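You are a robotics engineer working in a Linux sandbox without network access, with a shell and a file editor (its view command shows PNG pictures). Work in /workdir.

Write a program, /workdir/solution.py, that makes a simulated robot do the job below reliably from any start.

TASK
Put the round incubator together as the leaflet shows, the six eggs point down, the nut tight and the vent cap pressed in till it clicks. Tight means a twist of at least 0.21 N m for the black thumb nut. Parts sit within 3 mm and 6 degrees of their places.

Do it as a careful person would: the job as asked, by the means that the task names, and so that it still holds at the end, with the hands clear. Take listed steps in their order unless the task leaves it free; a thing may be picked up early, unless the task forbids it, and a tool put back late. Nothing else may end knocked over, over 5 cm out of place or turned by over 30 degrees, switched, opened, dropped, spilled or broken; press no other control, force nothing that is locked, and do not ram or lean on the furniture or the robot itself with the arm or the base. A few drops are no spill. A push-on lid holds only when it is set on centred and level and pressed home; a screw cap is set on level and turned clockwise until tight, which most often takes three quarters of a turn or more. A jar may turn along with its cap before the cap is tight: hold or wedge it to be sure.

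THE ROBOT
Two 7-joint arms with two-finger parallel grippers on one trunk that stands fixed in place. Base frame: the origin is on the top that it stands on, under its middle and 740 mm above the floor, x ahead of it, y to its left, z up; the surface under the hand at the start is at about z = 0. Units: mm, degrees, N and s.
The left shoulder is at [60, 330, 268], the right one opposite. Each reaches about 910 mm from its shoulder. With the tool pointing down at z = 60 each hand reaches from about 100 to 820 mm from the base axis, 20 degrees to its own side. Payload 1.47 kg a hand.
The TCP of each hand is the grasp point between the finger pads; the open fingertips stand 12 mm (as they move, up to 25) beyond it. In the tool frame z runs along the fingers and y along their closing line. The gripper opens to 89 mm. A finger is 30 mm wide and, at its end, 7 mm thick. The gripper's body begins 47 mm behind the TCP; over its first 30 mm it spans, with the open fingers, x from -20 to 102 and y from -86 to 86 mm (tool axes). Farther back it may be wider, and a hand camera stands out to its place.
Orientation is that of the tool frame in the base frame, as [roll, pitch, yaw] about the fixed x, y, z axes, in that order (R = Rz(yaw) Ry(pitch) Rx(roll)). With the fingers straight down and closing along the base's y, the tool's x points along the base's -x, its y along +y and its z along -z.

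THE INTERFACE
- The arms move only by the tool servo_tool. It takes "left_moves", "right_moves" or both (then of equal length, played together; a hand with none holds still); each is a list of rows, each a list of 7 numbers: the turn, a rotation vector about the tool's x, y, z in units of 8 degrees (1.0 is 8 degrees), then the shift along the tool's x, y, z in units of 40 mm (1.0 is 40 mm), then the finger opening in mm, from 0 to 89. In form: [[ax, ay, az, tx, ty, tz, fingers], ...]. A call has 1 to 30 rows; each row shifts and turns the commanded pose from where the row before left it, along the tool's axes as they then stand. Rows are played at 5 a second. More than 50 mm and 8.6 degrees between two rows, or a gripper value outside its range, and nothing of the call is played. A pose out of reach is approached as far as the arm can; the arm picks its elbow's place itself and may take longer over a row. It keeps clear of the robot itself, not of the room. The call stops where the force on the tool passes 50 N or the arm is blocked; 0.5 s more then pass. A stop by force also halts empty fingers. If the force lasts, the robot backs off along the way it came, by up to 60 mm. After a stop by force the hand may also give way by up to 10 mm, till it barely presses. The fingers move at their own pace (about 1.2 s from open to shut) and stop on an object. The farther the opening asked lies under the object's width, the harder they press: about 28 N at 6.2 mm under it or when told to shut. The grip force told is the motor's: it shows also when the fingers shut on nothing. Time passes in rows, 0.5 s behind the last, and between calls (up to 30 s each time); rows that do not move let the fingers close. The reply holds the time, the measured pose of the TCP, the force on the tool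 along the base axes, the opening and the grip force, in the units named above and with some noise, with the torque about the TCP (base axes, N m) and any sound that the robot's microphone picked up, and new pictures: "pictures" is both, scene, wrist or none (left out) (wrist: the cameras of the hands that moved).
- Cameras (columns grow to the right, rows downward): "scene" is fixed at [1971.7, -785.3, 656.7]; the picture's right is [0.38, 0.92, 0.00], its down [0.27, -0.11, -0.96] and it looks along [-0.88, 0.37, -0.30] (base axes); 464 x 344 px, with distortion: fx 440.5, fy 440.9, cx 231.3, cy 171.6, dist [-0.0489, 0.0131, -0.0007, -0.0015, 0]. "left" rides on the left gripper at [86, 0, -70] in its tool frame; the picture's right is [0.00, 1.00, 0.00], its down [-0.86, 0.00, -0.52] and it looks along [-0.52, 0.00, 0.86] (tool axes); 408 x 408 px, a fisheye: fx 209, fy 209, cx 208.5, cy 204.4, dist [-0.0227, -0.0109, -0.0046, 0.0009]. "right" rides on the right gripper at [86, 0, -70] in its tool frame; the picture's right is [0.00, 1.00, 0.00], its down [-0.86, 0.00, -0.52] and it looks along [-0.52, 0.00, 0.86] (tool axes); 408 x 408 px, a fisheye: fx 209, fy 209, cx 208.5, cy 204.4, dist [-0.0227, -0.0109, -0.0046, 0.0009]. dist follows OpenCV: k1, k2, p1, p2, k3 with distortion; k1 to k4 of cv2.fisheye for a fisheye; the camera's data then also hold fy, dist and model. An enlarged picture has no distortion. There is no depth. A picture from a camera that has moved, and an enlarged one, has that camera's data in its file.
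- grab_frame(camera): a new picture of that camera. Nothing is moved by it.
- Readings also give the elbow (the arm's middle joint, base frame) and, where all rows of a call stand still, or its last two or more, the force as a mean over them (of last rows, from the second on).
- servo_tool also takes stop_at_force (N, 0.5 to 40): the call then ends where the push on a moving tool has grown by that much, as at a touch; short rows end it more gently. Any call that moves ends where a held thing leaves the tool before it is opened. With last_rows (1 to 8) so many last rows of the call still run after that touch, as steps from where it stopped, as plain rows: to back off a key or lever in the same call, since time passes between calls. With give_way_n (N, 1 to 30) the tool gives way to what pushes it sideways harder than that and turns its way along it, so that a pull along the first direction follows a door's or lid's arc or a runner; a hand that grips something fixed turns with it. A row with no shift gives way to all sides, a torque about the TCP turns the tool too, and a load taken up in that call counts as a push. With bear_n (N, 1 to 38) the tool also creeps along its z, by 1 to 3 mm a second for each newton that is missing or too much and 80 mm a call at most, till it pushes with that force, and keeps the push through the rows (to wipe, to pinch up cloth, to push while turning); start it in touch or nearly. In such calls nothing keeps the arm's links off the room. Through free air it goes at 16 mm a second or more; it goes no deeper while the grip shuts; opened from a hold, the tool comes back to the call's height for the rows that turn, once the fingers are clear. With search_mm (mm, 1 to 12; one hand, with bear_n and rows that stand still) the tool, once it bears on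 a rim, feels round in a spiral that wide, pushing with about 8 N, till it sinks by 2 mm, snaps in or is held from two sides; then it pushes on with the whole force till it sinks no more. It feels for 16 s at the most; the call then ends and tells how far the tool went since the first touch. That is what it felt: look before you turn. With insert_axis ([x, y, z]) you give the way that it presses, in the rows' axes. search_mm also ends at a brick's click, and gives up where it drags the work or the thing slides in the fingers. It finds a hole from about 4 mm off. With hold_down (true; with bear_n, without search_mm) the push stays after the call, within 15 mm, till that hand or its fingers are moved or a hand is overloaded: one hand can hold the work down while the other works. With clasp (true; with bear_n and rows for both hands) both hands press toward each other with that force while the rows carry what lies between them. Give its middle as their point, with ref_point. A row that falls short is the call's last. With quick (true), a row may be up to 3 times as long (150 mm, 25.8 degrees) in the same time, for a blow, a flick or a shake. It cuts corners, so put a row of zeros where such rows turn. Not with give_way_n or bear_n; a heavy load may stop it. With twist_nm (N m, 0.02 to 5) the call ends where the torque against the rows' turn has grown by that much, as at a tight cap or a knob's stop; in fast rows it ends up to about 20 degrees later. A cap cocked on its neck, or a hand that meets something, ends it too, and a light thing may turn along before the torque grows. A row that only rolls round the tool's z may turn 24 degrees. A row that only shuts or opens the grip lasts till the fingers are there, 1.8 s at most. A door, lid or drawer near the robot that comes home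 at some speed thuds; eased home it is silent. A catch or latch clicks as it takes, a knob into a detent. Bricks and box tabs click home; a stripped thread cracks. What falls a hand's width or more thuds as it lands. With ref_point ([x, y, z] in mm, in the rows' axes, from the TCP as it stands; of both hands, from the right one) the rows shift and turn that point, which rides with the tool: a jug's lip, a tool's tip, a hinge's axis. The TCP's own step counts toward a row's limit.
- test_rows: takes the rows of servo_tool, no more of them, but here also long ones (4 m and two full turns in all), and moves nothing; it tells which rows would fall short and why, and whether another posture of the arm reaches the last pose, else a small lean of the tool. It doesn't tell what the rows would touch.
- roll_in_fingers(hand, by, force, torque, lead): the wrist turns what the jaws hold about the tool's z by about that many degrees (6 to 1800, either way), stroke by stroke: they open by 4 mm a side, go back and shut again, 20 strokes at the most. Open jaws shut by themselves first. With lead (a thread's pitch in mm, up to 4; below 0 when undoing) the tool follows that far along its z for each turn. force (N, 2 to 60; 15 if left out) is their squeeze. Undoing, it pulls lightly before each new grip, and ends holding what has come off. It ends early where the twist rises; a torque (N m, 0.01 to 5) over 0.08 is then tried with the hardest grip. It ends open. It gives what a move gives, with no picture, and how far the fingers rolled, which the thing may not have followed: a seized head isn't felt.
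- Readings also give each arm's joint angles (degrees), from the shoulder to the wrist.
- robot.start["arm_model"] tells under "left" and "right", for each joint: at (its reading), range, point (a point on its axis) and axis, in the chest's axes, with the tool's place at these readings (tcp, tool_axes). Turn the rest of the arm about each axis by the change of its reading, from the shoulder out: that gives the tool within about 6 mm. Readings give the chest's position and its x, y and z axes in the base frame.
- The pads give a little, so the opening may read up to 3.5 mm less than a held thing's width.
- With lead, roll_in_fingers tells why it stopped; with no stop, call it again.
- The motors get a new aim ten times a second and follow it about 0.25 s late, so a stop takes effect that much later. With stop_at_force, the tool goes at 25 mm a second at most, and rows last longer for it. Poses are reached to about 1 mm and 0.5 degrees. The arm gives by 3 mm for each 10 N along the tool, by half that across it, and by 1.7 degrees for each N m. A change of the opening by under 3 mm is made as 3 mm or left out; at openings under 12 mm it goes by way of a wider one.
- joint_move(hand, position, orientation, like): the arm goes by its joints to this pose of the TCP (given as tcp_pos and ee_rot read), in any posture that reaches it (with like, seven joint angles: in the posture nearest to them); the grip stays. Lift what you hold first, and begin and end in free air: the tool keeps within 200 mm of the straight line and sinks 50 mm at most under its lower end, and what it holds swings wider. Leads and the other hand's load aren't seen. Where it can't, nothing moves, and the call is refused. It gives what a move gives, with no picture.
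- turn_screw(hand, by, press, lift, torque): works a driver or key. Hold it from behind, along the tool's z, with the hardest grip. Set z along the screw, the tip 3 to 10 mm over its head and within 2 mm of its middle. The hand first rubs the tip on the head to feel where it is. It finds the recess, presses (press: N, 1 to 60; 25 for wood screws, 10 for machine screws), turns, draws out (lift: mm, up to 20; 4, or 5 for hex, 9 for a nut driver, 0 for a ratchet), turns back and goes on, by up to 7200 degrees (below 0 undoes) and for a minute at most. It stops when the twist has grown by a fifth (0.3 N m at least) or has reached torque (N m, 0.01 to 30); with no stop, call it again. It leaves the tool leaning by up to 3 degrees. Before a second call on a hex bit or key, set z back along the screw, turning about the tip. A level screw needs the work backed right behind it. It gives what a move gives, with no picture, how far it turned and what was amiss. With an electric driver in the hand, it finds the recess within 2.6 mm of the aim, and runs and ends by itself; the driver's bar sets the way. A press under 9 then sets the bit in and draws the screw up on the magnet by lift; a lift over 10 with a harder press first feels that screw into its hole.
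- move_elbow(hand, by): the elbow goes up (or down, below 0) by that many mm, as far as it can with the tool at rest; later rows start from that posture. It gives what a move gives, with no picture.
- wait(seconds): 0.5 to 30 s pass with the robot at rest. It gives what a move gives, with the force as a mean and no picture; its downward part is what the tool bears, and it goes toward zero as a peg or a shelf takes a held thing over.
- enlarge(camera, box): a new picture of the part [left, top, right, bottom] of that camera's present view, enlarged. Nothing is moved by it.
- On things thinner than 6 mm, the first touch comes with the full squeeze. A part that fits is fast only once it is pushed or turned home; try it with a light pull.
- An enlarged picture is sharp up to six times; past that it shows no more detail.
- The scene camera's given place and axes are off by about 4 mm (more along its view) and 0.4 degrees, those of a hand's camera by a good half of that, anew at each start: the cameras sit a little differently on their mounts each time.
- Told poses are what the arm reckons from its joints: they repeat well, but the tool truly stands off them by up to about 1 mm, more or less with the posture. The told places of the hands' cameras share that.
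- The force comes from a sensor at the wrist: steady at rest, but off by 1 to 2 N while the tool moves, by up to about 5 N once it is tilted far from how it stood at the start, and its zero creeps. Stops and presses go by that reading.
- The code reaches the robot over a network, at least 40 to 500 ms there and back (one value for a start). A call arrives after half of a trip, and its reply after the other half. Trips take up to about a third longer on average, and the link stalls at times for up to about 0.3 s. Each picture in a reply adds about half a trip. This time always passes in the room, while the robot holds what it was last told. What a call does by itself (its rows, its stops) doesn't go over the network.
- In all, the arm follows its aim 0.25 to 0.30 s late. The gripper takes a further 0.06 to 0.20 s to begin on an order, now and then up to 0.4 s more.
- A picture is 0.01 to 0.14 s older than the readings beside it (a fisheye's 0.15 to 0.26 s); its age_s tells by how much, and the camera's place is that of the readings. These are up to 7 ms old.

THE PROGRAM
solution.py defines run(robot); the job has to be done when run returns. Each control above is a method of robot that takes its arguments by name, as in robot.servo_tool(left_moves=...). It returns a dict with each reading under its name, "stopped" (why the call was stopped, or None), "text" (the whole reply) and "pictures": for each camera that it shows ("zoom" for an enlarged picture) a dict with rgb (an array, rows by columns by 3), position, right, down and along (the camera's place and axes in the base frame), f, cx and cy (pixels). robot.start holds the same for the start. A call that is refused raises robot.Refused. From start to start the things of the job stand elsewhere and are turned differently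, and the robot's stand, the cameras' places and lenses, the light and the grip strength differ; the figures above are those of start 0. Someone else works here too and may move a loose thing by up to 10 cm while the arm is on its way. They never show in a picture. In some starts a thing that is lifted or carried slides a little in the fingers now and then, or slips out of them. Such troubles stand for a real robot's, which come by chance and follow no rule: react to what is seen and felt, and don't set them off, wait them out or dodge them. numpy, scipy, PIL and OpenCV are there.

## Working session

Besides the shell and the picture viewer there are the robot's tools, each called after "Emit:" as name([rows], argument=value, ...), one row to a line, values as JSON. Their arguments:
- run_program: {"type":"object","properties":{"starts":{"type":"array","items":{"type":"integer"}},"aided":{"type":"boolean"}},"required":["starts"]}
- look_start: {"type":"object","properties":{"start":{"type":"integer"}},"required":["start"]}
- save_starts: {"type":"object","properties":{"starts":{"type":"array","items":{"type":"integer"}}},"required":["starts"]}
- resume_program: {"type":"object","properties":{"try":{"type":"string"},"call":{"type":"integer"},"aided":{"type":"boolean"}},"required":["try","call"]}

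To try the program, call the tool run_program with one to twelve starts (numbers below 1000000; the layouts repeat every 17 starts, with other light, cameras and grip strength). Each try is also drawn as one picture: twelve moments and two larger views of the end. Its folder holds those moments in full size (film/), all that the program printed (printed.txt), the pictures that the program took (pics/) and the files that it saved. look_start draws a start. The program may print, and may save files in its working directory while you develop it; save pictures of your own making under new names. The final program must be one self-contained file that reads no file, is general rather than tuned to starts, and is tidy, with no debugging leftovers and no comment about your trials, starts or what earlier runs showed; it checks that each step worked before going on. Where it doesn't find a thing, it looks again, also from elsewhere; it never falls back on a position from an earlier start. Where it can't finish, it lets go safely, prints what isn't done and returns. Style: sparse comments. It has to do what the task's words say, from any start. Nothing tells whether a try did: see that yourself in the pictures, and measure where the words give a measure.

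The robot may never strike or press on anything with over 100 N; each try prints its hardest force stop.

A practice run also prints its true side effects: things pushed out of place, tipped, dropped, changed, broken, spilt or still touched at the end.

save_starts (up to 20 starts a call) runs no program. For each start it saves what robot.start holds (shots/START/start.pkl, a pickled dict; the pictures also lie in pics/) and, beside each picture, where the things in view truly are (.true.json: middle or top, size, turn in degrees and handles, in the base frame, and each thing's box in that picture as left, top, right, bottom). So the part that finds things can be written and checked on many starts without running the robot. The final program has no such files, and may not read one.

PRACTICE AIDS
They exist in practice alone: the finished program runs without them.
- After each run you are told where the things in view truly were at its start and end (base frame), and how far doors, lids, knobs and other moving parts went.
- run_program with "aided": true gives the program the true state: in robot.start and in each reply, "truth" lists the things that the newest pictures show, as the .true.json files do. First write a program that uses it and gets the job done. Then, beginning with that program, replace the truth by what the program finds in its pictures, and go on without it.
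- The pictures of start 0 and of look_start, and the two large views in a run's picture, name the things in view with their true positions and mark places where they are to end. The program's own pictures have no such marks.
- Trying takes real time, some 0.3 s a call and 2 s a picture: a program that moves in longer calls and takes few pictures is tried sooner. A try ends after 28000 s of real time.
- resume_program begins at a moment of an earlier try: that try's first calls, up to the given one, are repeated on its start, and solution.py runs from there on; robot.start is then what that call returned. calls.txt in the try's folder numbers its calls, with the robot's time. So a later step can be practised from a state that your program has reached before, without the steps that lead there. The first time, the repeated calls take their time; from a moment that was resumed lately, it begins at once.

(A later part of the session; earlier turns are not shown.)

Emit:
run_program(starts=[4,8], aided=true)

```text
start 4: the program ran to its end; ended at 199 s after 129 calls; force stops 0; side effects: none; picture: runs/017_start4/film.png
truly, at the start (base frame, mm): round incubator base middle [430.0, 53.0, 46.0], turned -180.0 degrees; water pot middle [456.0, 252.0, 13.0], turned 32.0 degrees; water pot middle [797.0, 97.0, 13.0], turned -179.0 degrees; water pot middle [871.0, 164.0, 13.0], turned -24.0 degrees; egg carousel middle [657.0, -79.0, 17.0], turned 175.0 degrees; hatching egg middle [429.0, -134.0, 27.0], turned 58.0 degrees; hatching egg middle [215.0, 322.0, 27.0], turned 36.0 degrees; hatching egg middle [129.0, 67.0, 31.0], turned 180.0 degrees; hatching egg middle [378.0, 215.0, 27.0], turned -148.0 degrees; hatching egg middle [356.0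, 300.0, 27.0], turned 61.0 degrees; hatching egg middle [55.0, 91.0, 27.0], turned -169.0 degrees; clear dome middle [210.0, -98.0, 48.0], turned -174.0 degrees; black thumb nut middle [659.0, 75.0, 9.0], turned -3.0 degrees; vent cap middle [598.0, 79.0, 13.0], turned -73.0 degrees; leaflet middle [430.0, -319.0, 133.0], turned -180.0 degrees; hatching egg holder middle [195.0, 100.0, 13.0], turned 180.0 degrees
truly, at the end (base frame, mm): round incubator base middle [430.0, 53.0, 46.0], turned 180.0 degrees; water pot middle [476.0, 18.0, 27.0], turned 16.0 degrees; water pot middle [431.0, 97.0, 27.0], turned 120.0 degrees; water pot middle [590.0, 136.0, 13.0], turned -27.0 degrees; egg carousel middle [657.0, -79.0, 17.0], turned 175.0 degrees; hatching egg middle [429.0, -134.0, 27.0], turned 58.0 degrees; hatching egg middle [215.0, 322.0, 27.0], turned 36.0 degrees; hatching egg middle [129.0, 67.0, 31.0], turned 180.0 degrees; hatching egg middle [378.0, 215.0, 27.0], turned -148.0 degrees; hatching egg middle [356.0, 300.0, 27.0], turned 61.0 degrees; hatching egg middle [55.0, 91.0, 27.0], turned -169.0 degrees; clear dome middle [210.0, -98.0, 48.0], turned -174.0 degrees; black thumb nut middle [659.0, 75.0, 9.0], turned -3.0 degrees; vent cap middle [598.0, 79.0, 13.0], turned -73.0 degrees; leaflet middle [430.0, -319.0, 133.0], turned -180.0 degrees
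Not done: the fingers did not close on the pot

start 8: the program ran to its end; ended at 214 s after 112 calls; force stops 0; side effects: none; picture: runs/017_start8/film.png
truly, at the start (base frame, mm): round incubator base middle [410.0, 20.0, 46.0], turned 86.0 degrees; water pot middle [12.0, -164.0, 13.0], turned 162.0 degrees; water pot middle [231.0, -306.0, 13.0], turned -97.0 degrees; water pot middle [322.0, -151.0, 13.0], turned 56.0 degrees; egg carousel middle [165.0, -74.0, 17.0], turned -2.0 degrees; hatching egg middle [476.0, -328.0, 27.0], turned 84.0 degrees; hatching egg middle [592.0, -292.0, 27.0], turned -116.0 degrees; hatching egg middle [702.0, -244.0, 27.0], turned -74.0 degrees; hatching egg middle [465.0, -152.0, 27.0], turned 20.0 degrees; hatching egg middle [392.0, -158.0, 27.0], turned -15.0 degrees; hatching egg middle [829.0, -134.0, 27.0], turned -122.0 degrees; clear dome middle [662.0, 84.0, 48.0], turned -4.0 degrees; black thumb nut middle [69.0, 196.0, 9.0], turned -127.0 degrees; vent cap middle [43.0, -236.0, 13.0], turned 63.0 degrees; leaflet middle [452.0, 305.0, 133.0], turned -1.0 degrees; hatching egg holder middle [655.0, -100.0, 13.0], turned 0.0 degrees
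truly, at the end (base frame, mm): round incubator base middle [409.0, 23.0, 46.0], turned 85.0 degrees; water pot middle [12.0, -164.0, 13.0], turned 162.0 degrees; water pot middle [378.0, 72.0, 27.0], turned -66.0 degrees; water pot middle [372.0, -20.0, 27.0], turned 65.0 degrees; egg carousel middle [165.0, -74.0, 17.0], turned -2.0 degrees; hatching egg middle [476.0, -328.0, 27.0], turned 84.0 degrees; hatching egg middle [592.0, -292.0, 27.0], turned -116.0 degrees; hatching egg middle [702.0, -244.0, 27.0], turned -74.0 degrees; hatching egg middle [465.0, -152.0, 27.0], turned 20.0 degrees; hatching egg middle [392.0, -158.0, 27.0], turned -15.0 degrees; hatching egg middle [829.0, -134.0, 27.0], turned -122.0 degrees; clear dome middle [662.0, 84.0, 48.0], turned -4.0 degrees; black thumb nut middle [69.0, 196.0, 9.0], turned -127.0 degrees; vent cap middle [43.0, -236.0, 13.0], turned 63.0 degrees; leaflet middle [452.0, 305.0, 133.0], turned -1.0 degrees
Not done: the left hand did not get through: out of reach
```

```bash
cd /workdir; cut -c1-330 runs/017_start4/log.txt; echo; cut -c1-330 runs/017_start8/log.txt
```

```text
  43.4 #41 stock [('base', [432.0, 43.0], 0), ('carousel', [660.0, -74.0], 0), ('dome', [210.0, -93.0], 0), ('holder', [196.0, 98.0], 0), ('pot', [459.0, 252.0], 0), ('pot', [797.0, 97.0], 0), ('pot', [871.0, 165.0], 0), ('cap', [601.0, 79.0], 0), ('nut', [661.0, 79.0], 0), ('egg', [359.0, 299.0], 0), ('egg', [217.0, 322.0], 0),
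  67.2 #51 calibrate right 0.75 [-3.15  2.03 -0.46 -0.1  -0.11 -0.01] [430.   44.3   0. ] tilt 0.0 yaw 89.9
  85.4 #63 calibrate left 0.75 [-2.63 -0.71  3.42  0.01 -0.11  0.03] [430.6  45.4   0. ] tilt 0.0 yaw 90.0
  85.4 #63 refined [('base', [431.0, 45.0], 0), ('carousel', [658.0, -78.0], 0), ('dome', [211.0, -97.0], 0), ('holder', [196.0, 98.0], 0), ('pot', [457.0, 252.0], 0), ('pot', [794.0, 95.0], 0), ('pot', [868.0, 161.0], 0), ('cap', [599.0, 80.0], 0), ('nut', [660.0, 75.0], 0), ('egg', [357.0, 299.0], 0), ('egg', [216.0, 322.0], 0
  85.4 #63 PLAN pot left [456.5 252.4   0. ] tilt 0.0 yaw 0.0 lean 0 heading -15 -> [475.6  19.4  14. ] tilt 0.0 yaw -15.0 final
 101.5 #67   examine pot 0.83 [458.2 252.4   0. ] tilt 0.0 yaw 0.0 moved [1.69 0.02 0.  ]
 107.2 #71   take True 40.9 17.9
 110.4 #72       truth water pot [475.0, 20.0, 75.0] tilt 0 yaw 17.0
 110.4 #73   hold 0.75 [-0.43 -0.54  0.79 -0.    0.    0.  ] 0.91 [-1.86 -0.45  1.98  0.   -0.88 -0.  ] width 40.9
 110.4 #74   base 0.74 [430.7  45.    0. ] tilt 0.0 yaw 90.0
 117.2 #78     servo_tool {'stop_at_force': 5} stopped: stopped in row 14 (left hand): the force on the tool changed by as much as was asked; the commanded pose now lies on the row's line, as far along as the tool got heard: None
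 117.2 #78       truth water pot [476.0, 18.0, 27.0] tilt 1 yaw 16.0
 117.2 #78   lower -1.8 [-0.02 -0.08] [0.  0.1 0.4]
 119.7 #81   inspect 0.87 [ 0.33 -0.21 -1.06] tilt 0.2
 119.7 #81 PLAN pot left [793.9  95.4   0. ] tilt 0.0 yaw 0.0 lean 24 heading -15 -> [430.7  97.   14. ] tilt 0.0 yaw -60.0 final
 127.4 #85   examine pot 0.98 [797.7  97.1   0. ] tilt 0.0 yaw 0.0 moved [3.84 1.67 0.  ]
 133.7 #89   take True 40.3 16.4
 137.9 #90       truth water pot [430.0, 100.0, 76.0] tilt 0 yaw 120.0
 137.9 #91   hold 0.91 [-1.01 -0.24  0.69  0.   -0.   -0.  ] 0.94 [-1.26 -0.23  0.88  0.   -0.33 -0.  ] width 40.3
 137.9 #92   base 0.8 [430.8  45.2   0. ] tilt 0.0 yaw 90.1
 139.2 #93       truth water pot [430.0, 97.0, 75.0] tilt 0 yaw 120.0
 144.9 #96     servo_tool {'stop_at_force': 5} stopped: stopped in row 15 (left hand): the force on the tool changed by as much as was asked; the commanded pose now lies on the row's line, as far along as the tool got heard: None
 144.9 #96       truth water pot [431.0, 97.0, 27.0] tilt 0 yaw 120.0
 144.9 #96   lower -0.6 [1.   0.19] [0.2 0.2 1.3]
 147.4 #99   inspect 0.98 [ 0.39  0.03 -0.53] tilt 0.5
 147.4 #99 PLAN pot left [868.1 161.2   0. ] tilt 0.0 yaw 0.0 lean 53 heading -15 -> [680. 180.   0.] tilt 0.0 yaw 0.0 relay
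 155.1 #103   examine pot 0.93 [872.5 165.    0. ] tilt 0.0 yaw 0.0 moved [4.33 3.79 0.  ]
 155.1 #103   take False 60.0 0.0
 155.1 #103 PLAN pot left [872.5 165.    0. ] tilt 0.0 yaw 0.0 lean 53 heading -15 -> [680. 180.   0.] tilt 0.0 yaw 0.0 relay
 163.0 #107   examine pot 0.78 [871.4 164.    0. ] tilt 0.0 yaw 0.0 moved [-1.09 -1.03  0.  ]
 168.9 #111   take True 41.2 18.6
 171.6 #112       truth water pot [677.0, 182.0, 28.0] tilt 0 yaw -25.0
 171.6 #113   hold 0.97 [ 1.04 -0.42  0.88  0.   -0.    0.  ] 0.97 [ 0.94 -0.42  1.01  0.    0.19  0.  ] width 41.2
 172.8 #114       truth water pot [679.0, 180.0, 28.0] tilt 0 yaw -25.0
 176.8 #117     servo_tool {'stop_at_force': 5} stopped: stopped in row 6 (left hand): the force on the tool changed by as much as was asked; the commanded pose now lies on the row's line, as far along as the tool got heard: None
 176.8 #117       truth water pot [679.0, 180.0, 13.0] tilt 0 yaw -25.0
 176.8 #117   lower 0.6 [0.98 0.44] [-0.1 -0.2  1.3]
 179.1 #119 PLAN pot left [680. 180.   0.] tilt 0.0 yaw 0.0 lean 0 heading -15 -> [385.8  19.2  14. ] tilt 0.0 yaw 30.1 final
 188.4 #123   examine pot 0.83 [680.6 181.1   0. ] tilt 0.0 yaw 0.0 moved [0.56 1.06 0.  ]
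 189.7 #125       truth water pot [620.0, 151.0, 13.0] tilt 0 yaw -27.0
 192.7 #126       truth water pot [590.0, 136.0, 13.0] tilt 0 yaw -27.0
 194.2 #127 !! take the fingers did not close on the pot
 199.1 #129 END real 208

  50.7 #41 stock [('base', [406.0, 18.0], 0), ('carousel', [166.0, -74.0], 0), ('dome', [666.0, 83.0], 0), ('holder', [656.0, -100.0], 0), ('pot', [325.0, -149.0], 0), ('pot', [233.0, -303.0], 0), ('pot', [14.0, -162.0], 0), ('cap', [40.0, -235.0], 0), ('nut', [74.0, 195.0], 0), ('egg', [475.0, -328.0], 0), ('egg', [705.0, -245.
  75.9 #51 calibrate right 0.74 [-1.06 -1.64  3.62 -0.03  0.19  0.02] [401.6  21.2   0. ] tilt 0.0 yaw -4.6
  97.2 #63 calibrate left 0.73 [-2.54  0.6   2.16 -0.15 -0.07  0.  ] [402.4  19.4   0. ] tilt 0.0 yaw -4.5
  97.2 #63 refined [('base', [402.0, 19.0], 0), ('carousel', [165.0, -71.0], 0), ('dome', [663.0, 82.0], 0), ('holder', [656.0, -100.0], 0), ('pot', [321.0, -147.0], 0), ('pot', [231.0, -299.0], 0), ('pot', [15.0, -160.0], 0), ('cap', [43.0, -234.0], 0), ('nut', [72.0, 196.0], 0), ('egg', [475.0, -326.0], 0), ('egg', [702.0, -24
  97.2 #63 PLAN pot right [ 321.1 -147.     0. ] tilt 0.0 yaw 0.0 lean 0 heading 30 -> [372.9 -23.4  14. ] tilt 0.0 yaw 10.5 final
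 117.7 #68   examine pot 0.8 [ 321.6 -149.8    0. ] tilt 0.0 yaw 0.0 moved [ 0.46 -2.78  0.  ]
 125.5 #72   take True 41.9 15.9
 128.3 #73       truth water pot [372.0, -24.0, 89.0] tilt 0 yaw 67.0
 128.3 #74   hold 0.74 [ 0.05 -0.75  0.46  0.    0.    0.  ] 0.9 [-1.75 -0.67  1.91 -0.   -1.18  0.  ] width 41.9
 128.3 #75   base 0.77 [401.5  20.7   0. ] tilt 0.0 yaw -4.6
 130.4 #76       truth water pot [374.0, -22.0, 89.0] tilt 1 yaw 66.0
 137.1 #79     servo_tool {'stop_at_force': 5} stopped: stopped in row 17 (right hand): the force on the tool changed by as much as was asked; the commanded pose now lies on the row's line, as far along as the tool got heard: None
 137.1 #79       truth water pot [374.0, -22.0, 31.0] tilt 3 yaw 66.0
 137.1 #79   lower 2.5 [ 0.8  -0.11] [ 0.1 -0.3  0.1]
 138.5 #80       truth water pot [373.0, -23.0, 27.0] tilt 0 yaw 65.0
 139.9 #82   inspect 0.91 [ 0.55  0.16 -0.72] tilt 0.3
 139.9 #82 PLAN pot left [ 231.  -298.6    0. ] tilt 0.0 yaw 0.0 lean 0 heading -75 -> [379.1  67.7  14. ] tilt 0.0 yaw 25.4 final
 151.6 #87   examine pot 0.88 [ 230.8 -307.2    0. ] tilt 0.0 yaw 0.0 moved [-0.19 -8.63  0.  ]
 151.6 #87   take False 59.9 0.0
 151.6 #87 PLAN pot left [ 230.8 -307.2    0. ] tilt 0.0 yaw 0.0 lean 0 heading -75 -> [379.1  67.7  14. ] tilt 0.0 yaw 25.4 final
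 158.2 #91   examine pot 0.85 [ 231.1 -307.1    0. ] tilt 0.0 yaw 0.0 moved [0.27 0.06 0.  ]
 165.1 #95   take True 41.6 18.3
 170.7 #96       truth water pot [378.0, 69.0, 100.0] tilt 0 yaw -71.0
 170.7 #97   hold 0.79 [-1.03  0.8   0.94 -0.   -0.   -0.  ] 0.93 [-2.16  0.79  1.91 -0.   -0.6  -0.  ] width 41.6
 170.7 #98   base 0.79 [401.9  19.4   0. ] tilt 0.0 yaw -4.5
 172.9 #99       truth water pot [381.0, 66.0, 101.0] tilt 1 yaw -71.0
 179.9 #102     servo_tool {'stop_at_force': 5} stopped: stopped in row 19 (left hand): the force on the tool changed by as much as was asked; the commanded pose now lies on the row's line, as far along as the tool got heard: None
 179.9 #102       truth water pot [381.0, 66.0, 32.0] tilt 3 yaw -71.0
 179.9 #102   lower 3.4 [ 0.47 -0.75] [0.5 0.7 0.4]
 197.3 #103       truth round incubator base [409.0, 23.0, 46.0] tilt 0 yaw 85.0
 197.3 #103       truth water pot [378.0, 71.0, 27.0] tilt 0 yaw -67.0
 197.3 #103       truth water pot [372.0, -20.0, 27.0] tilt 0 yaw 65.0
 197.3 #103   feel_in -3.9 [-2.66  5.36] [-0.4  2.4  9.6]
 201.6 #107   inspect 0.41 [-0.26  0.36  0.03] tilt 2.5
 201.6 #107 PLAN pot left [  14.8 -160.     0. ] tilt 0.0 yaw 0.0 lean 0 heading -90 -> [453.7  15.3  14. ] tilt 0.0 yaw 70.5 final
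 209.3 #110 !! take the left hand did not get through: out of reach
 213.7 #112 END real 228
```

```bash
cd /workdir && ls && wc -l src/* dev/* && cat src/10_geometry.py src/20_shapes.py src/30_world.py
```

```text
dev
pics
runs
shots
solution.py
src
start0
   102 src/10_geometry.py
   192 src/20_shapes.py
    77 src/30_world.py
   162 src/40_pictures.py
   108 src/45_fitting.py
   194 src/50_finding.py
   109 src/60_rig.py
   168 src/70_planning.py
   117 src/80_bench.py
   286 src/90_job.py
     3 dev/build.sh
    35 dev/c1.py
    10 dev/data.py
    61 dev/dbg.py
    22 dev/e1.py
    34 dev/e10.py
    27 dev/e2.py
    32 dev/e3.py
    36 dev/e4.py
    45 dev/e5.py
    48 dev/e6.py
    18 dev/e7.py
    19 dev/e8.py
    17 dev/e9.py
   109 dev/explib.py
     3 dev/lib.py
    17 dev/m1.py
    42 dev/m2.py
    10 dev/m3.py
    49 dev/m4.py
    17 dev/m5.py
    61 dev/meas.py
    10 dev/mont.py
    35 dev/pics.py
     5 dev/t1.py
     9 dev/t10.py
    18 dev/t2.py
    18 dev/t3.py
    19 dev/t4.py
    20 dev/t5.py
    26 dev/t6.py
    46 dev/t7.py
    35 dev/t8.py
     6 dev/t9.py
  2477 total
"""Puts the round incubator together: pots, carousel, thumb nut, eggs, dome and vent cap.

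Poses are 4 x 4 matrices in the base frame; lengths are in mm and angles in degrees.
"""
from contextlib import suppress
from copy import copy
from dataclasses import dataclass, field
from itertools import product

import cv2
import numpy as np
from scipy.spatial.transform import Rotation

HANDS = ("left", "right")


class Trouble(Exception):
    """A step did not work out."""


# ---------------------------------------------------------------- geometry

def pose(rotation=np.eye(3), position=(0, 0, 0)):
    matrix = np.eye(4)
    matrix[:3, :3], matrix[:3, 3] = rotation, position
    return matrix


def shift(x=0.0, y=0.0, z=0.0):
    return pose(position=(x, y, z))


def turn(x=0.0, y=0.0, z=0.0):
    return pose(cv2.Rodrigues(np.radians([x, y, z]))[0])


def inverse(matrix):
    return pose(matrix[:3, :3].T, -matrix[:3, :3].T @ matrix[:3, 3])


def apply(matrix, points):
    return np.asarray(points, float) @ np.swapaxes(matrix[..., :3, :3], -1, -2) + (
        matrix[:3, 3] if matrix.ndim == 2 else matrix[:, None, :3, 3])


def rotation_vector(matrix):
    return Rotation.from_matrix(matrix[:3, :3]).as_rotvec(degrees=True)


def nudged(matrix, change):
    """The pose shifted by change[:3] and turned about its own origin by change[3:], along the base axes."""
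    return pose(turn(*change[3:6])[:3, :3] @ matrix[:3, :3], matrix[:3, 3] + change[:3])


def between(start, end, share):
    change = np.r_[end[:3, 3] - start[:3, 3], rotation_vector(end @ inverse(start))]
    return nudged(start, share * change)


def spaced(waypoints, stride, twirl=8.0):
    """The poses after the first along straight lines through the waypoints, at most so many mm and degrees apart."""
    path = []
    for start, end in zip(waypoints, waypoints[1:]):
        count = int(max(norm(end[:3, 3] - start[:3, 3]) / stride, norm(rotation_vector(inverse(start) @ end)) / twirl)) + 1
        path += [between(start, end, (i + 1) / count) for i in range(count)]
    return path


def heading_of(tool):
    return bearing(-tool[:3, 1]) - 90


def pointing_down(heading, lean=0.0):
    """Tool orientation with the camera's side towards heading, leaning so that this side rises."""
    return turn(z=heading) @ turn(x=180) @ turn(y=lean)


def polar(radius, angle, z=0.0):
    radius, angle, z = np.broadcast_arrays(radius, np.radians(angle), z)
    return np.stack([radius * np.cos(angle), radius * np.sin(angle), z], -1).astype(float)


def bearing(vector):
    return np.degrees(np.arctan2(vector[1], vector[0]))


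def wrapped(angle, period=360):
    return (angle + period / 2) % period - period / 2


def tilt_of(matrix):
    return np.degrees(np.arccos(np.clip(matrix[2, 2], -1, 1)))


def norm(vector):
    return np.linalg.norm(vector, axis=-1)


def gap(a, b):
    """Horizontal distance between two poses."""
    return norm(a[:2, 3] - b[:2, 3])


# ---------------------------------------------------------------- the parts

@dataclass
class Kind:
    colour: str
    outline: list                   # (radius, height) of the coloured body of revolution
    rims: list                      # (radius, height, x, y) of sharp circles that are seen from above
    solids: list                    # (x, y, inner radius, outer radius, bottom, top, rounding)
    width: float = 0                # where it is gripped
    opening: float = 0
    squeeze: float = 5
    tips: tuple = (0, 0)            # height of the fingertips on it in an upright and in a leaning grasp
    turns: int = 0                  # how many of its turns look alike; 0 for all

    @property
    def middle(self):
        heights = [z for _, z in self.outline] or [0]
        return np.array([0, 0, (min(heights) + max(heights)) / 2])

    @property
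    def radius(self):
        return max((r for r, _ in self.outline), default=0)


RINGS = [polar(52, a)[:2] for a in (0, 120, 240)]
CUPS = [polar(58, a)[:2] for a in range(0, 360, 60)]
WELLS = list(product((-66, 0, 66), (-33, 33)))
EGG = [(20.85 * np.sin(t) * (1 + 0.115 * np.cos(t)), max(0, 26.7 + 28.1 * np.cos(t)))
       for t in np.linspace(0.05, 2.83, 19)]

KINDS = {
    "base": Kind("teal", [(99.4, 0), (99.4, 56)],
                 [(94.8, 54.5, 0, 0), (18.8, 41.5, 0, 0)] + [(25.9, 21.3, *c) for c in RINGS],
                 [(0, 0, 0, 100, 0, 14, 0), (0, 0, 89, 100, 0, 48, 0), (0, 0, 95, 100, 0, 56, 0),
                  (0, 0, 0, 19, 0, 42, 0), (0, 0, 0, 7, 0, 70, 0), (0, 0, 0, 3, 0, 92, 0)]
                 + [(*c, 22, 26, 0, 21.5, 0) for c in RINGS] + [(102, y, 0, 16, 0, 46, 0) for y in (-24, 0, 24)],
                 turns=3),
    "pot": Kind("blue", [(20.85, 0), (20.85, 25)], [(20.85, 25, 0, 0), (17.85, 25, 0, 0)], [(0, 0, 0, 21, 0, 25, 0)],
                width=42, opening=60, tips=(11, 4)),
    "carousel": Kind("orange", [(84.4, 0), (84.4, 4)],
                     [(14.9, 34, 0, 0)] + [(r, 25.6, *c) for c in CUPS for r in (20.9, 25.5)],
                     [(0, 0, 0, 85, 0, 4, 0), (0, 0, 0, 15, 0, 34, 0)]
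                     + [(*c, 20, 25.7, 20, 26, 0) for c in CUPS] + [(*c, 0, 20, 0, 20, 0) for c in CUPS],
                     width=30, opening=40, squeeze=7, tips=(18, 15), turns=6),
    "nut": Kind("black", [(10.4, 0), (15.2, 7), (15.1, 16.6), (13.5, 18)], [(3.3, 18, 0, 0)],
                [(0, 0, 0, 15.6, 0, 18, 0)], width=30.4, opening=48, squeeze=6, tips=(5, 3)),
    "egg": Kind("egg", EGG, [], [(0, 0, 0, 21, 9, 55, 21), (0, 0, 0, 14, 0, 28, 14)],
                width=41.5, opening=60, squeeze=2.5, tips=(24, 17.2)),
    "dome": Kind("teal", [(23.8, 75), (23.8, 95)], [(23.8, 95, 0, 0), (16.75, 95, 0, 0), (15.3, 93.4, 0, 0)],
                 [(0, 0, 0, 94.5, 0, 48, 0), (0, 0, 0, 94.5, 5, 75, 35), (0, 0, 15.4, 24, 72, 95, 0)],
                 width=48, opening=66, squeeze=8, tips=(77.5, 77)),
    "cap": Kind("red", [(14.9, 0), (19.85, 10), (19.85, 24), (17.85, 26)], [(19.85, 24, 0, 0)],
                [(0, 0, 0, 15, 0, 10, 0), (0, 0, 0, 20, 10, 26, 0)], width=40, opening=58, tips=(12.5, 6)),
    "holder": Kind("pale", [], [(r, 25.6, *c) for c in WELLS for r in (20.9, 25.5)],
                   [(*c, 19, 26, 0, 26, 0) for c in WELLS]),
}
SEATS = {
    "pot": [shift(*c, 14) for c in RINGS],
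    "carousel": [shift(z=42) @ turn(z=30)],
    "nut": [shift(z=82)],
    "egg": [shift(*polar(58, angle, 46)) for angle in range(30, 360, 60)],
    "dome": [shift(z=48)],
    "cap": [shift(z=135)],
}
COUNTS = {"base": 1, "carousel": 1, "dome": 1, "pot": 3, "cap": 1, "nut": 1, "egg": 6}

# The leaflet's stand, seen from the side as (y, z): the front edge, the board's top and the foot's rear edge.
STAND = np.array([(-96.5, 1.5), (53, 265), (96.5, 1.5)])
STAND_HALF_WIDTH = 210


@dataclass(eq=False)
class Thing:
    name: str
    pose: np.ndarray
    seat: np.ndarray = None                         # its pose in the base's frame, once it is mounted
    hidden_below: float = 0                         # rims under this height are covered
    refused: list = field(default_factory=list)     # tool poses that did not work where it lies now

    @property
    def kind(self):
        return KINDS[self.name]

    @property
    def middle(self):
        return apply(self.pose, self.kind.middle)


# ---------------------------------------------------------------- the robot

def fingertip(opening):
    """How far the fingertips stand beyond the TCP."""
    return np.sqrt(55 ** 2 - (35.5 - (89 - opening) / 2) ** 2) - 30


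def gripper_balls(opening):
    """Balls (x, y, z, radius) that fill the gripper, in the tool frame."""
    tip, half = fingertip(opening), opening / 2
    side = [(x, half + 3.5, tip - z, 3.5) for x in (-12, -4, 4, 12) for z in (3.5, 11, 20, 33)]
    side += [(x, half + 8, tip - z, 5) for x in (-4, 4) for z in (16, 27)]
    side += [(0, half + 13, tip - 44, 14), (0, half + 26, tip - 61, 15), (0, half / 2 + 32, tip / 2 - 76, 16),
             (0, 24, -66, 21), (0, 20, -92, 28), (0, 12, -120, 35)]
    middle = [(0, 0, -66, 21), (-24, 0, -105, 24), (0, 0, -150, 44), (84, 0, -71, 22), (58, 0, -100, 12)]
    return np.array(side + [(x, -y, z, r) for x, y, z, r in side] + middle, float)


def carried_balls(thing, grasp):
    """Balls that fill a thing, in the frame of the tool that holds it at grasp."""
    balls = []
    for x, y, _, outer, bottom, top, rounding in thing.kind.solids:
        radius = max(rounding, min(outer, top - bottom, 12) / 2)
        ring = polar(outer - radius, np.arange(0, 360, max(12, 500 / outer) if outer > radius else 360))
        balls += [(*(p + (x, y, bottom + radius)), radius) for p in ring]
    balls = np.array(balls)
    return np.c_[apply(inverse(grasp), balls[:, :3]), balls[:, 3]]


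MAST = np.array([(0, 0, 0, 48, 0, 46, 0)] + [(x, 0, 0, 32, 40, 112, 0) for x in (15, -30, -75)]
                + [(-15 - 0.27 * (z - 100), 0, 0, 24, z - 24, z + 24, 24) for z in range(125, 800, 35)], float)


class Arm:
    """Kinematics of one arm."""

    def __init__(self, model, start):
        chest = pose(np.array(start["chest axes"]).T, start["chest position"])
        self.rest = np.array(model["at"], float)
        self.limits = np.array(model["range"], float)
        self.points = apply(chest, model["point"])
        self.axes = np.array(model["axis"]) @ chest[:3, :3].T
        self.axes /= norm(self.axes)[:, None]
        self.tool = chest @ pose(Rotation.from_matrix(np.array(model["tool_axes"]).T).as_matrix(), model["tcp"])
        self.shoulder = self.points[0]
        self.column = np.array([(*self.shoulder[:2], 0, 64, 0, 14, 0), (*self.shoulder[:2], 0, 50, 0, 200, 0),
                                (*self.shoulder[:2], 0, 75, 190, 340, 50)])

    def forward(self, joints):
        """The joints' points and axes, and the tool's pose."""
        rotation, offset = np.eye(3), np.zeros(3)
        points, axes = np.empty((7, 3)), np.empty((7, 3))
        for i, angle in enumerate(np.radians(joints - self.rest)):
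            points[i], axes[i] = rotation @ self.points[i] + offset, rotation @ self.axes[i]
            rotation = rotation @ cv2.Rodrigues(self.axes[i] * angle)[0]
            offset = points[i] - rotation @ self.points[i]
        return points, axes, pose(rotation, offset) @ self.tool

    def solve(self, target, joints, free=1.0, steps=12):
        """The nearest joint angles that reach the pose, or None."""
        for _ in range(steps):
            points, axes, tool = self.forward(joints)
            twist = cv2.Rodrigues(target[:3, :3] @ tool[:3, :3].T)[0].ravel()
            error = np.r_[target[:3, 3] - tool[:3, 3], 300 * twist]
            if norm(error) < 0.5:
                inside = (joints > self.limits[:, 0] + 8) & (joints < self.limits[:, 1] - 8)
                return joints if inside.all() and joints[3] > 12 else None
            jacobian = np.vstack([np.cross(axes, tool[:3, 3] - points).T, 300 * axes.T]) * free
            change = np.degrees(jacobian.T @ np.linalg.solve(jacobian @ jacobian.T + 25 * np.eye(6), error))
            joints = joints + change * min(1, 20 / np.abs(change).max())
        return None

    def posture(self, target, swivel=0.0):
        """Joint angles for the pose with the elbow up, swung aside by swivel."""
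        wrist = apply(target, (0, 0, -247)) - self.shoulder
        if norm(wrist) > 730:
            return None
        heading, sense = bearing(wrist), np.sign(self.axes[0, 2])
        roll = wrapped(heading - heading_of(target))
        guess = np.array([heading * sense - swivel, 20, swivel, 90, 0, 65, roll * sense])
        return self.solve(target, guess, np.array([1, 1, 0, 1, 1, 1, 1]), 30)

    def follow(self, joints, path):
        """The joint angles along a finely spaced path, or None."""
        passed = []
        for target in path:
            joints = self.solve(target, joints)
            if joints is None:
                return None
            passed.append(joints)
        return passed

    def link_balls(self, joints):
        """Balls that fill the links, from the wrist back to the shoulder."""
        points, axes, _ = self.forward(joints)
        shoulder, elbow, wrist, flange = points[[0, 3, 4, 6]]
        up = axes[4] * np.sign(axes[4] @ (elbow - wrist))
        back = axes[6] * np.sign(axes[6] @ (wrist - flange))
        balls = [(*(flange + back * d), 46) for d in (35, 85)] + [(*wrist, 60)]
        balls += [(*(wrist + up * d), 50) for d in (60, 120, 180, 240)] + [(*elbow, 90)]
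        balls += [(*(points[2] + (shoulder - points[2]) * s), 65) for s in (0.1, 0.35, 0.6, 0.85)]
        return np.array(balls)


# ---------------------------------------------------------------- the room

def solid_distances(solids, points):
    """Distance of each point from each upright ring with rounded edges."""
    x, y, inner, outer, bottom, top, rounding = solids.T.astype(np.float32)
    points = points.astype(np.float32)[..., None]
    radial = np.hypot(points[..., 0, :] - x, points[..., 1, :] - y)
    across = np.maximum(radial - outer + rounding, np.where(inner > 0, inner - radial, -np.inf))
    along = np.maximum(points[..., 2, :] - top, bottom - points[..., 2, :]) + rounding
    return np.hypot(np.maximum(across, 0), np.maximum(along, 0)) + np.minimum(np.maximum(across, along), 0) - rounding


def stand_distances(stand, points):
    """Distance of each point from the leaflet's board, its foot and the struts between them."""
    local = apply(inverse(stand), points)
    front, top, rear = STAND
    corners = [(front, top), (front, rear), (front + 0.65 * (top - front), rear)]
    distances = []
    for (a, b), half_width in zip(corners, (STAND_HALF_WIDTH, STAND_HALF_WIDTH, 130)):
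        share = np.clip((local[..., 1:] - a) @ (b - a) / norm(b - a) ** 2, 0, 1)
        across = norm(local[..., 1:] - a - share[..., None] * (b - a))
        distances.append(np.hypot(across, np.maximum(np.abs(local[..., 0]) - half_width, 0)))
    return np.min(distances, 0) - 2


def solids_of(thing):
    solids = np.array(thing.kind.solids, float)
    centres = apply(thing.pose, np.c_[solids[:, :2], solids[:, 4:6].mean(1)])
    half = (solids[:, 5] - solids[:, 4]) / 2
    if tilt_of(thing.pose) > 20:
        half = solids[:, 3] = np.maximum(half, solids[:, 3])
    return np.c_[centres[:, :2], solids[:, 2:4], centres[:, 2] - half, centres[:, 2] + half, solids[:, 6]]


def balls_as_solids(balls):
    x, y, z, radius = balls.T
    return np.c_[x, y, 0 * x, radius, z - radius, z + radius, radius]


def placed(balls, tool):
    """Balls in the tool frame, carried to one pose or to several."""
    centres = apply(np.asarray(tool), balls[:, :3])
    return np.concatenate([centres, np.broadcast_to(balls[:, 3:], centres.shape[:-1] + (1,))], -1)


class Obstacles:
    """What one hand has to keep clear of."""

    def __init__(self, things, stand, fixed, own):
        self.things = np.vstack([solids_of(t) for t in things] + [np.empty((0, 7))])
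        self.stand, self.fixed, self.own = stand, fixed, own

    def room(self, balls, own=True, table=True):
        """The free space around each ball."""
        points = balls[..., :3]
        low, high = points.reshape(-1, 3).min(0) - 140, points.reshape(-1, 3).max(0) + 140
        solids = np.vstack([self.things, self.fixed] + [self.own] * own)
        near = (np.abs(solids[:, :2] - (low + high)[:2] / 2) < (high - low)[:2] / 2 + solids[:, 3:4]).all(1)
        solids = solids[near & (solids[:, 5] > low[2])]
        room = np.minimum(points[..., 0] + 190, 200)
        if table:
            room = np.minimum(room, points[..., 2])
        if len(solids):
            room = np.minimum(room, solid_distances(solids, points).min(-1))
        if self.stand is not None:
            room = np.minimum(room, stand_distances(self.stand, points) - 4)
        return room - balls[..., 3]

    def tool_room(self, balls, tools):
        """The free space around the balls of a tool at each of its poses."""
        return self.room(placed(balls, tools)).min(-1)

    def arm_room(self, arm, postures):
        balls = np.array([arm.link_balls(joints) for joints in postures])
        return min(self.room(balls, own=False).min(), self.room(balls[:, :3]).min())
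```

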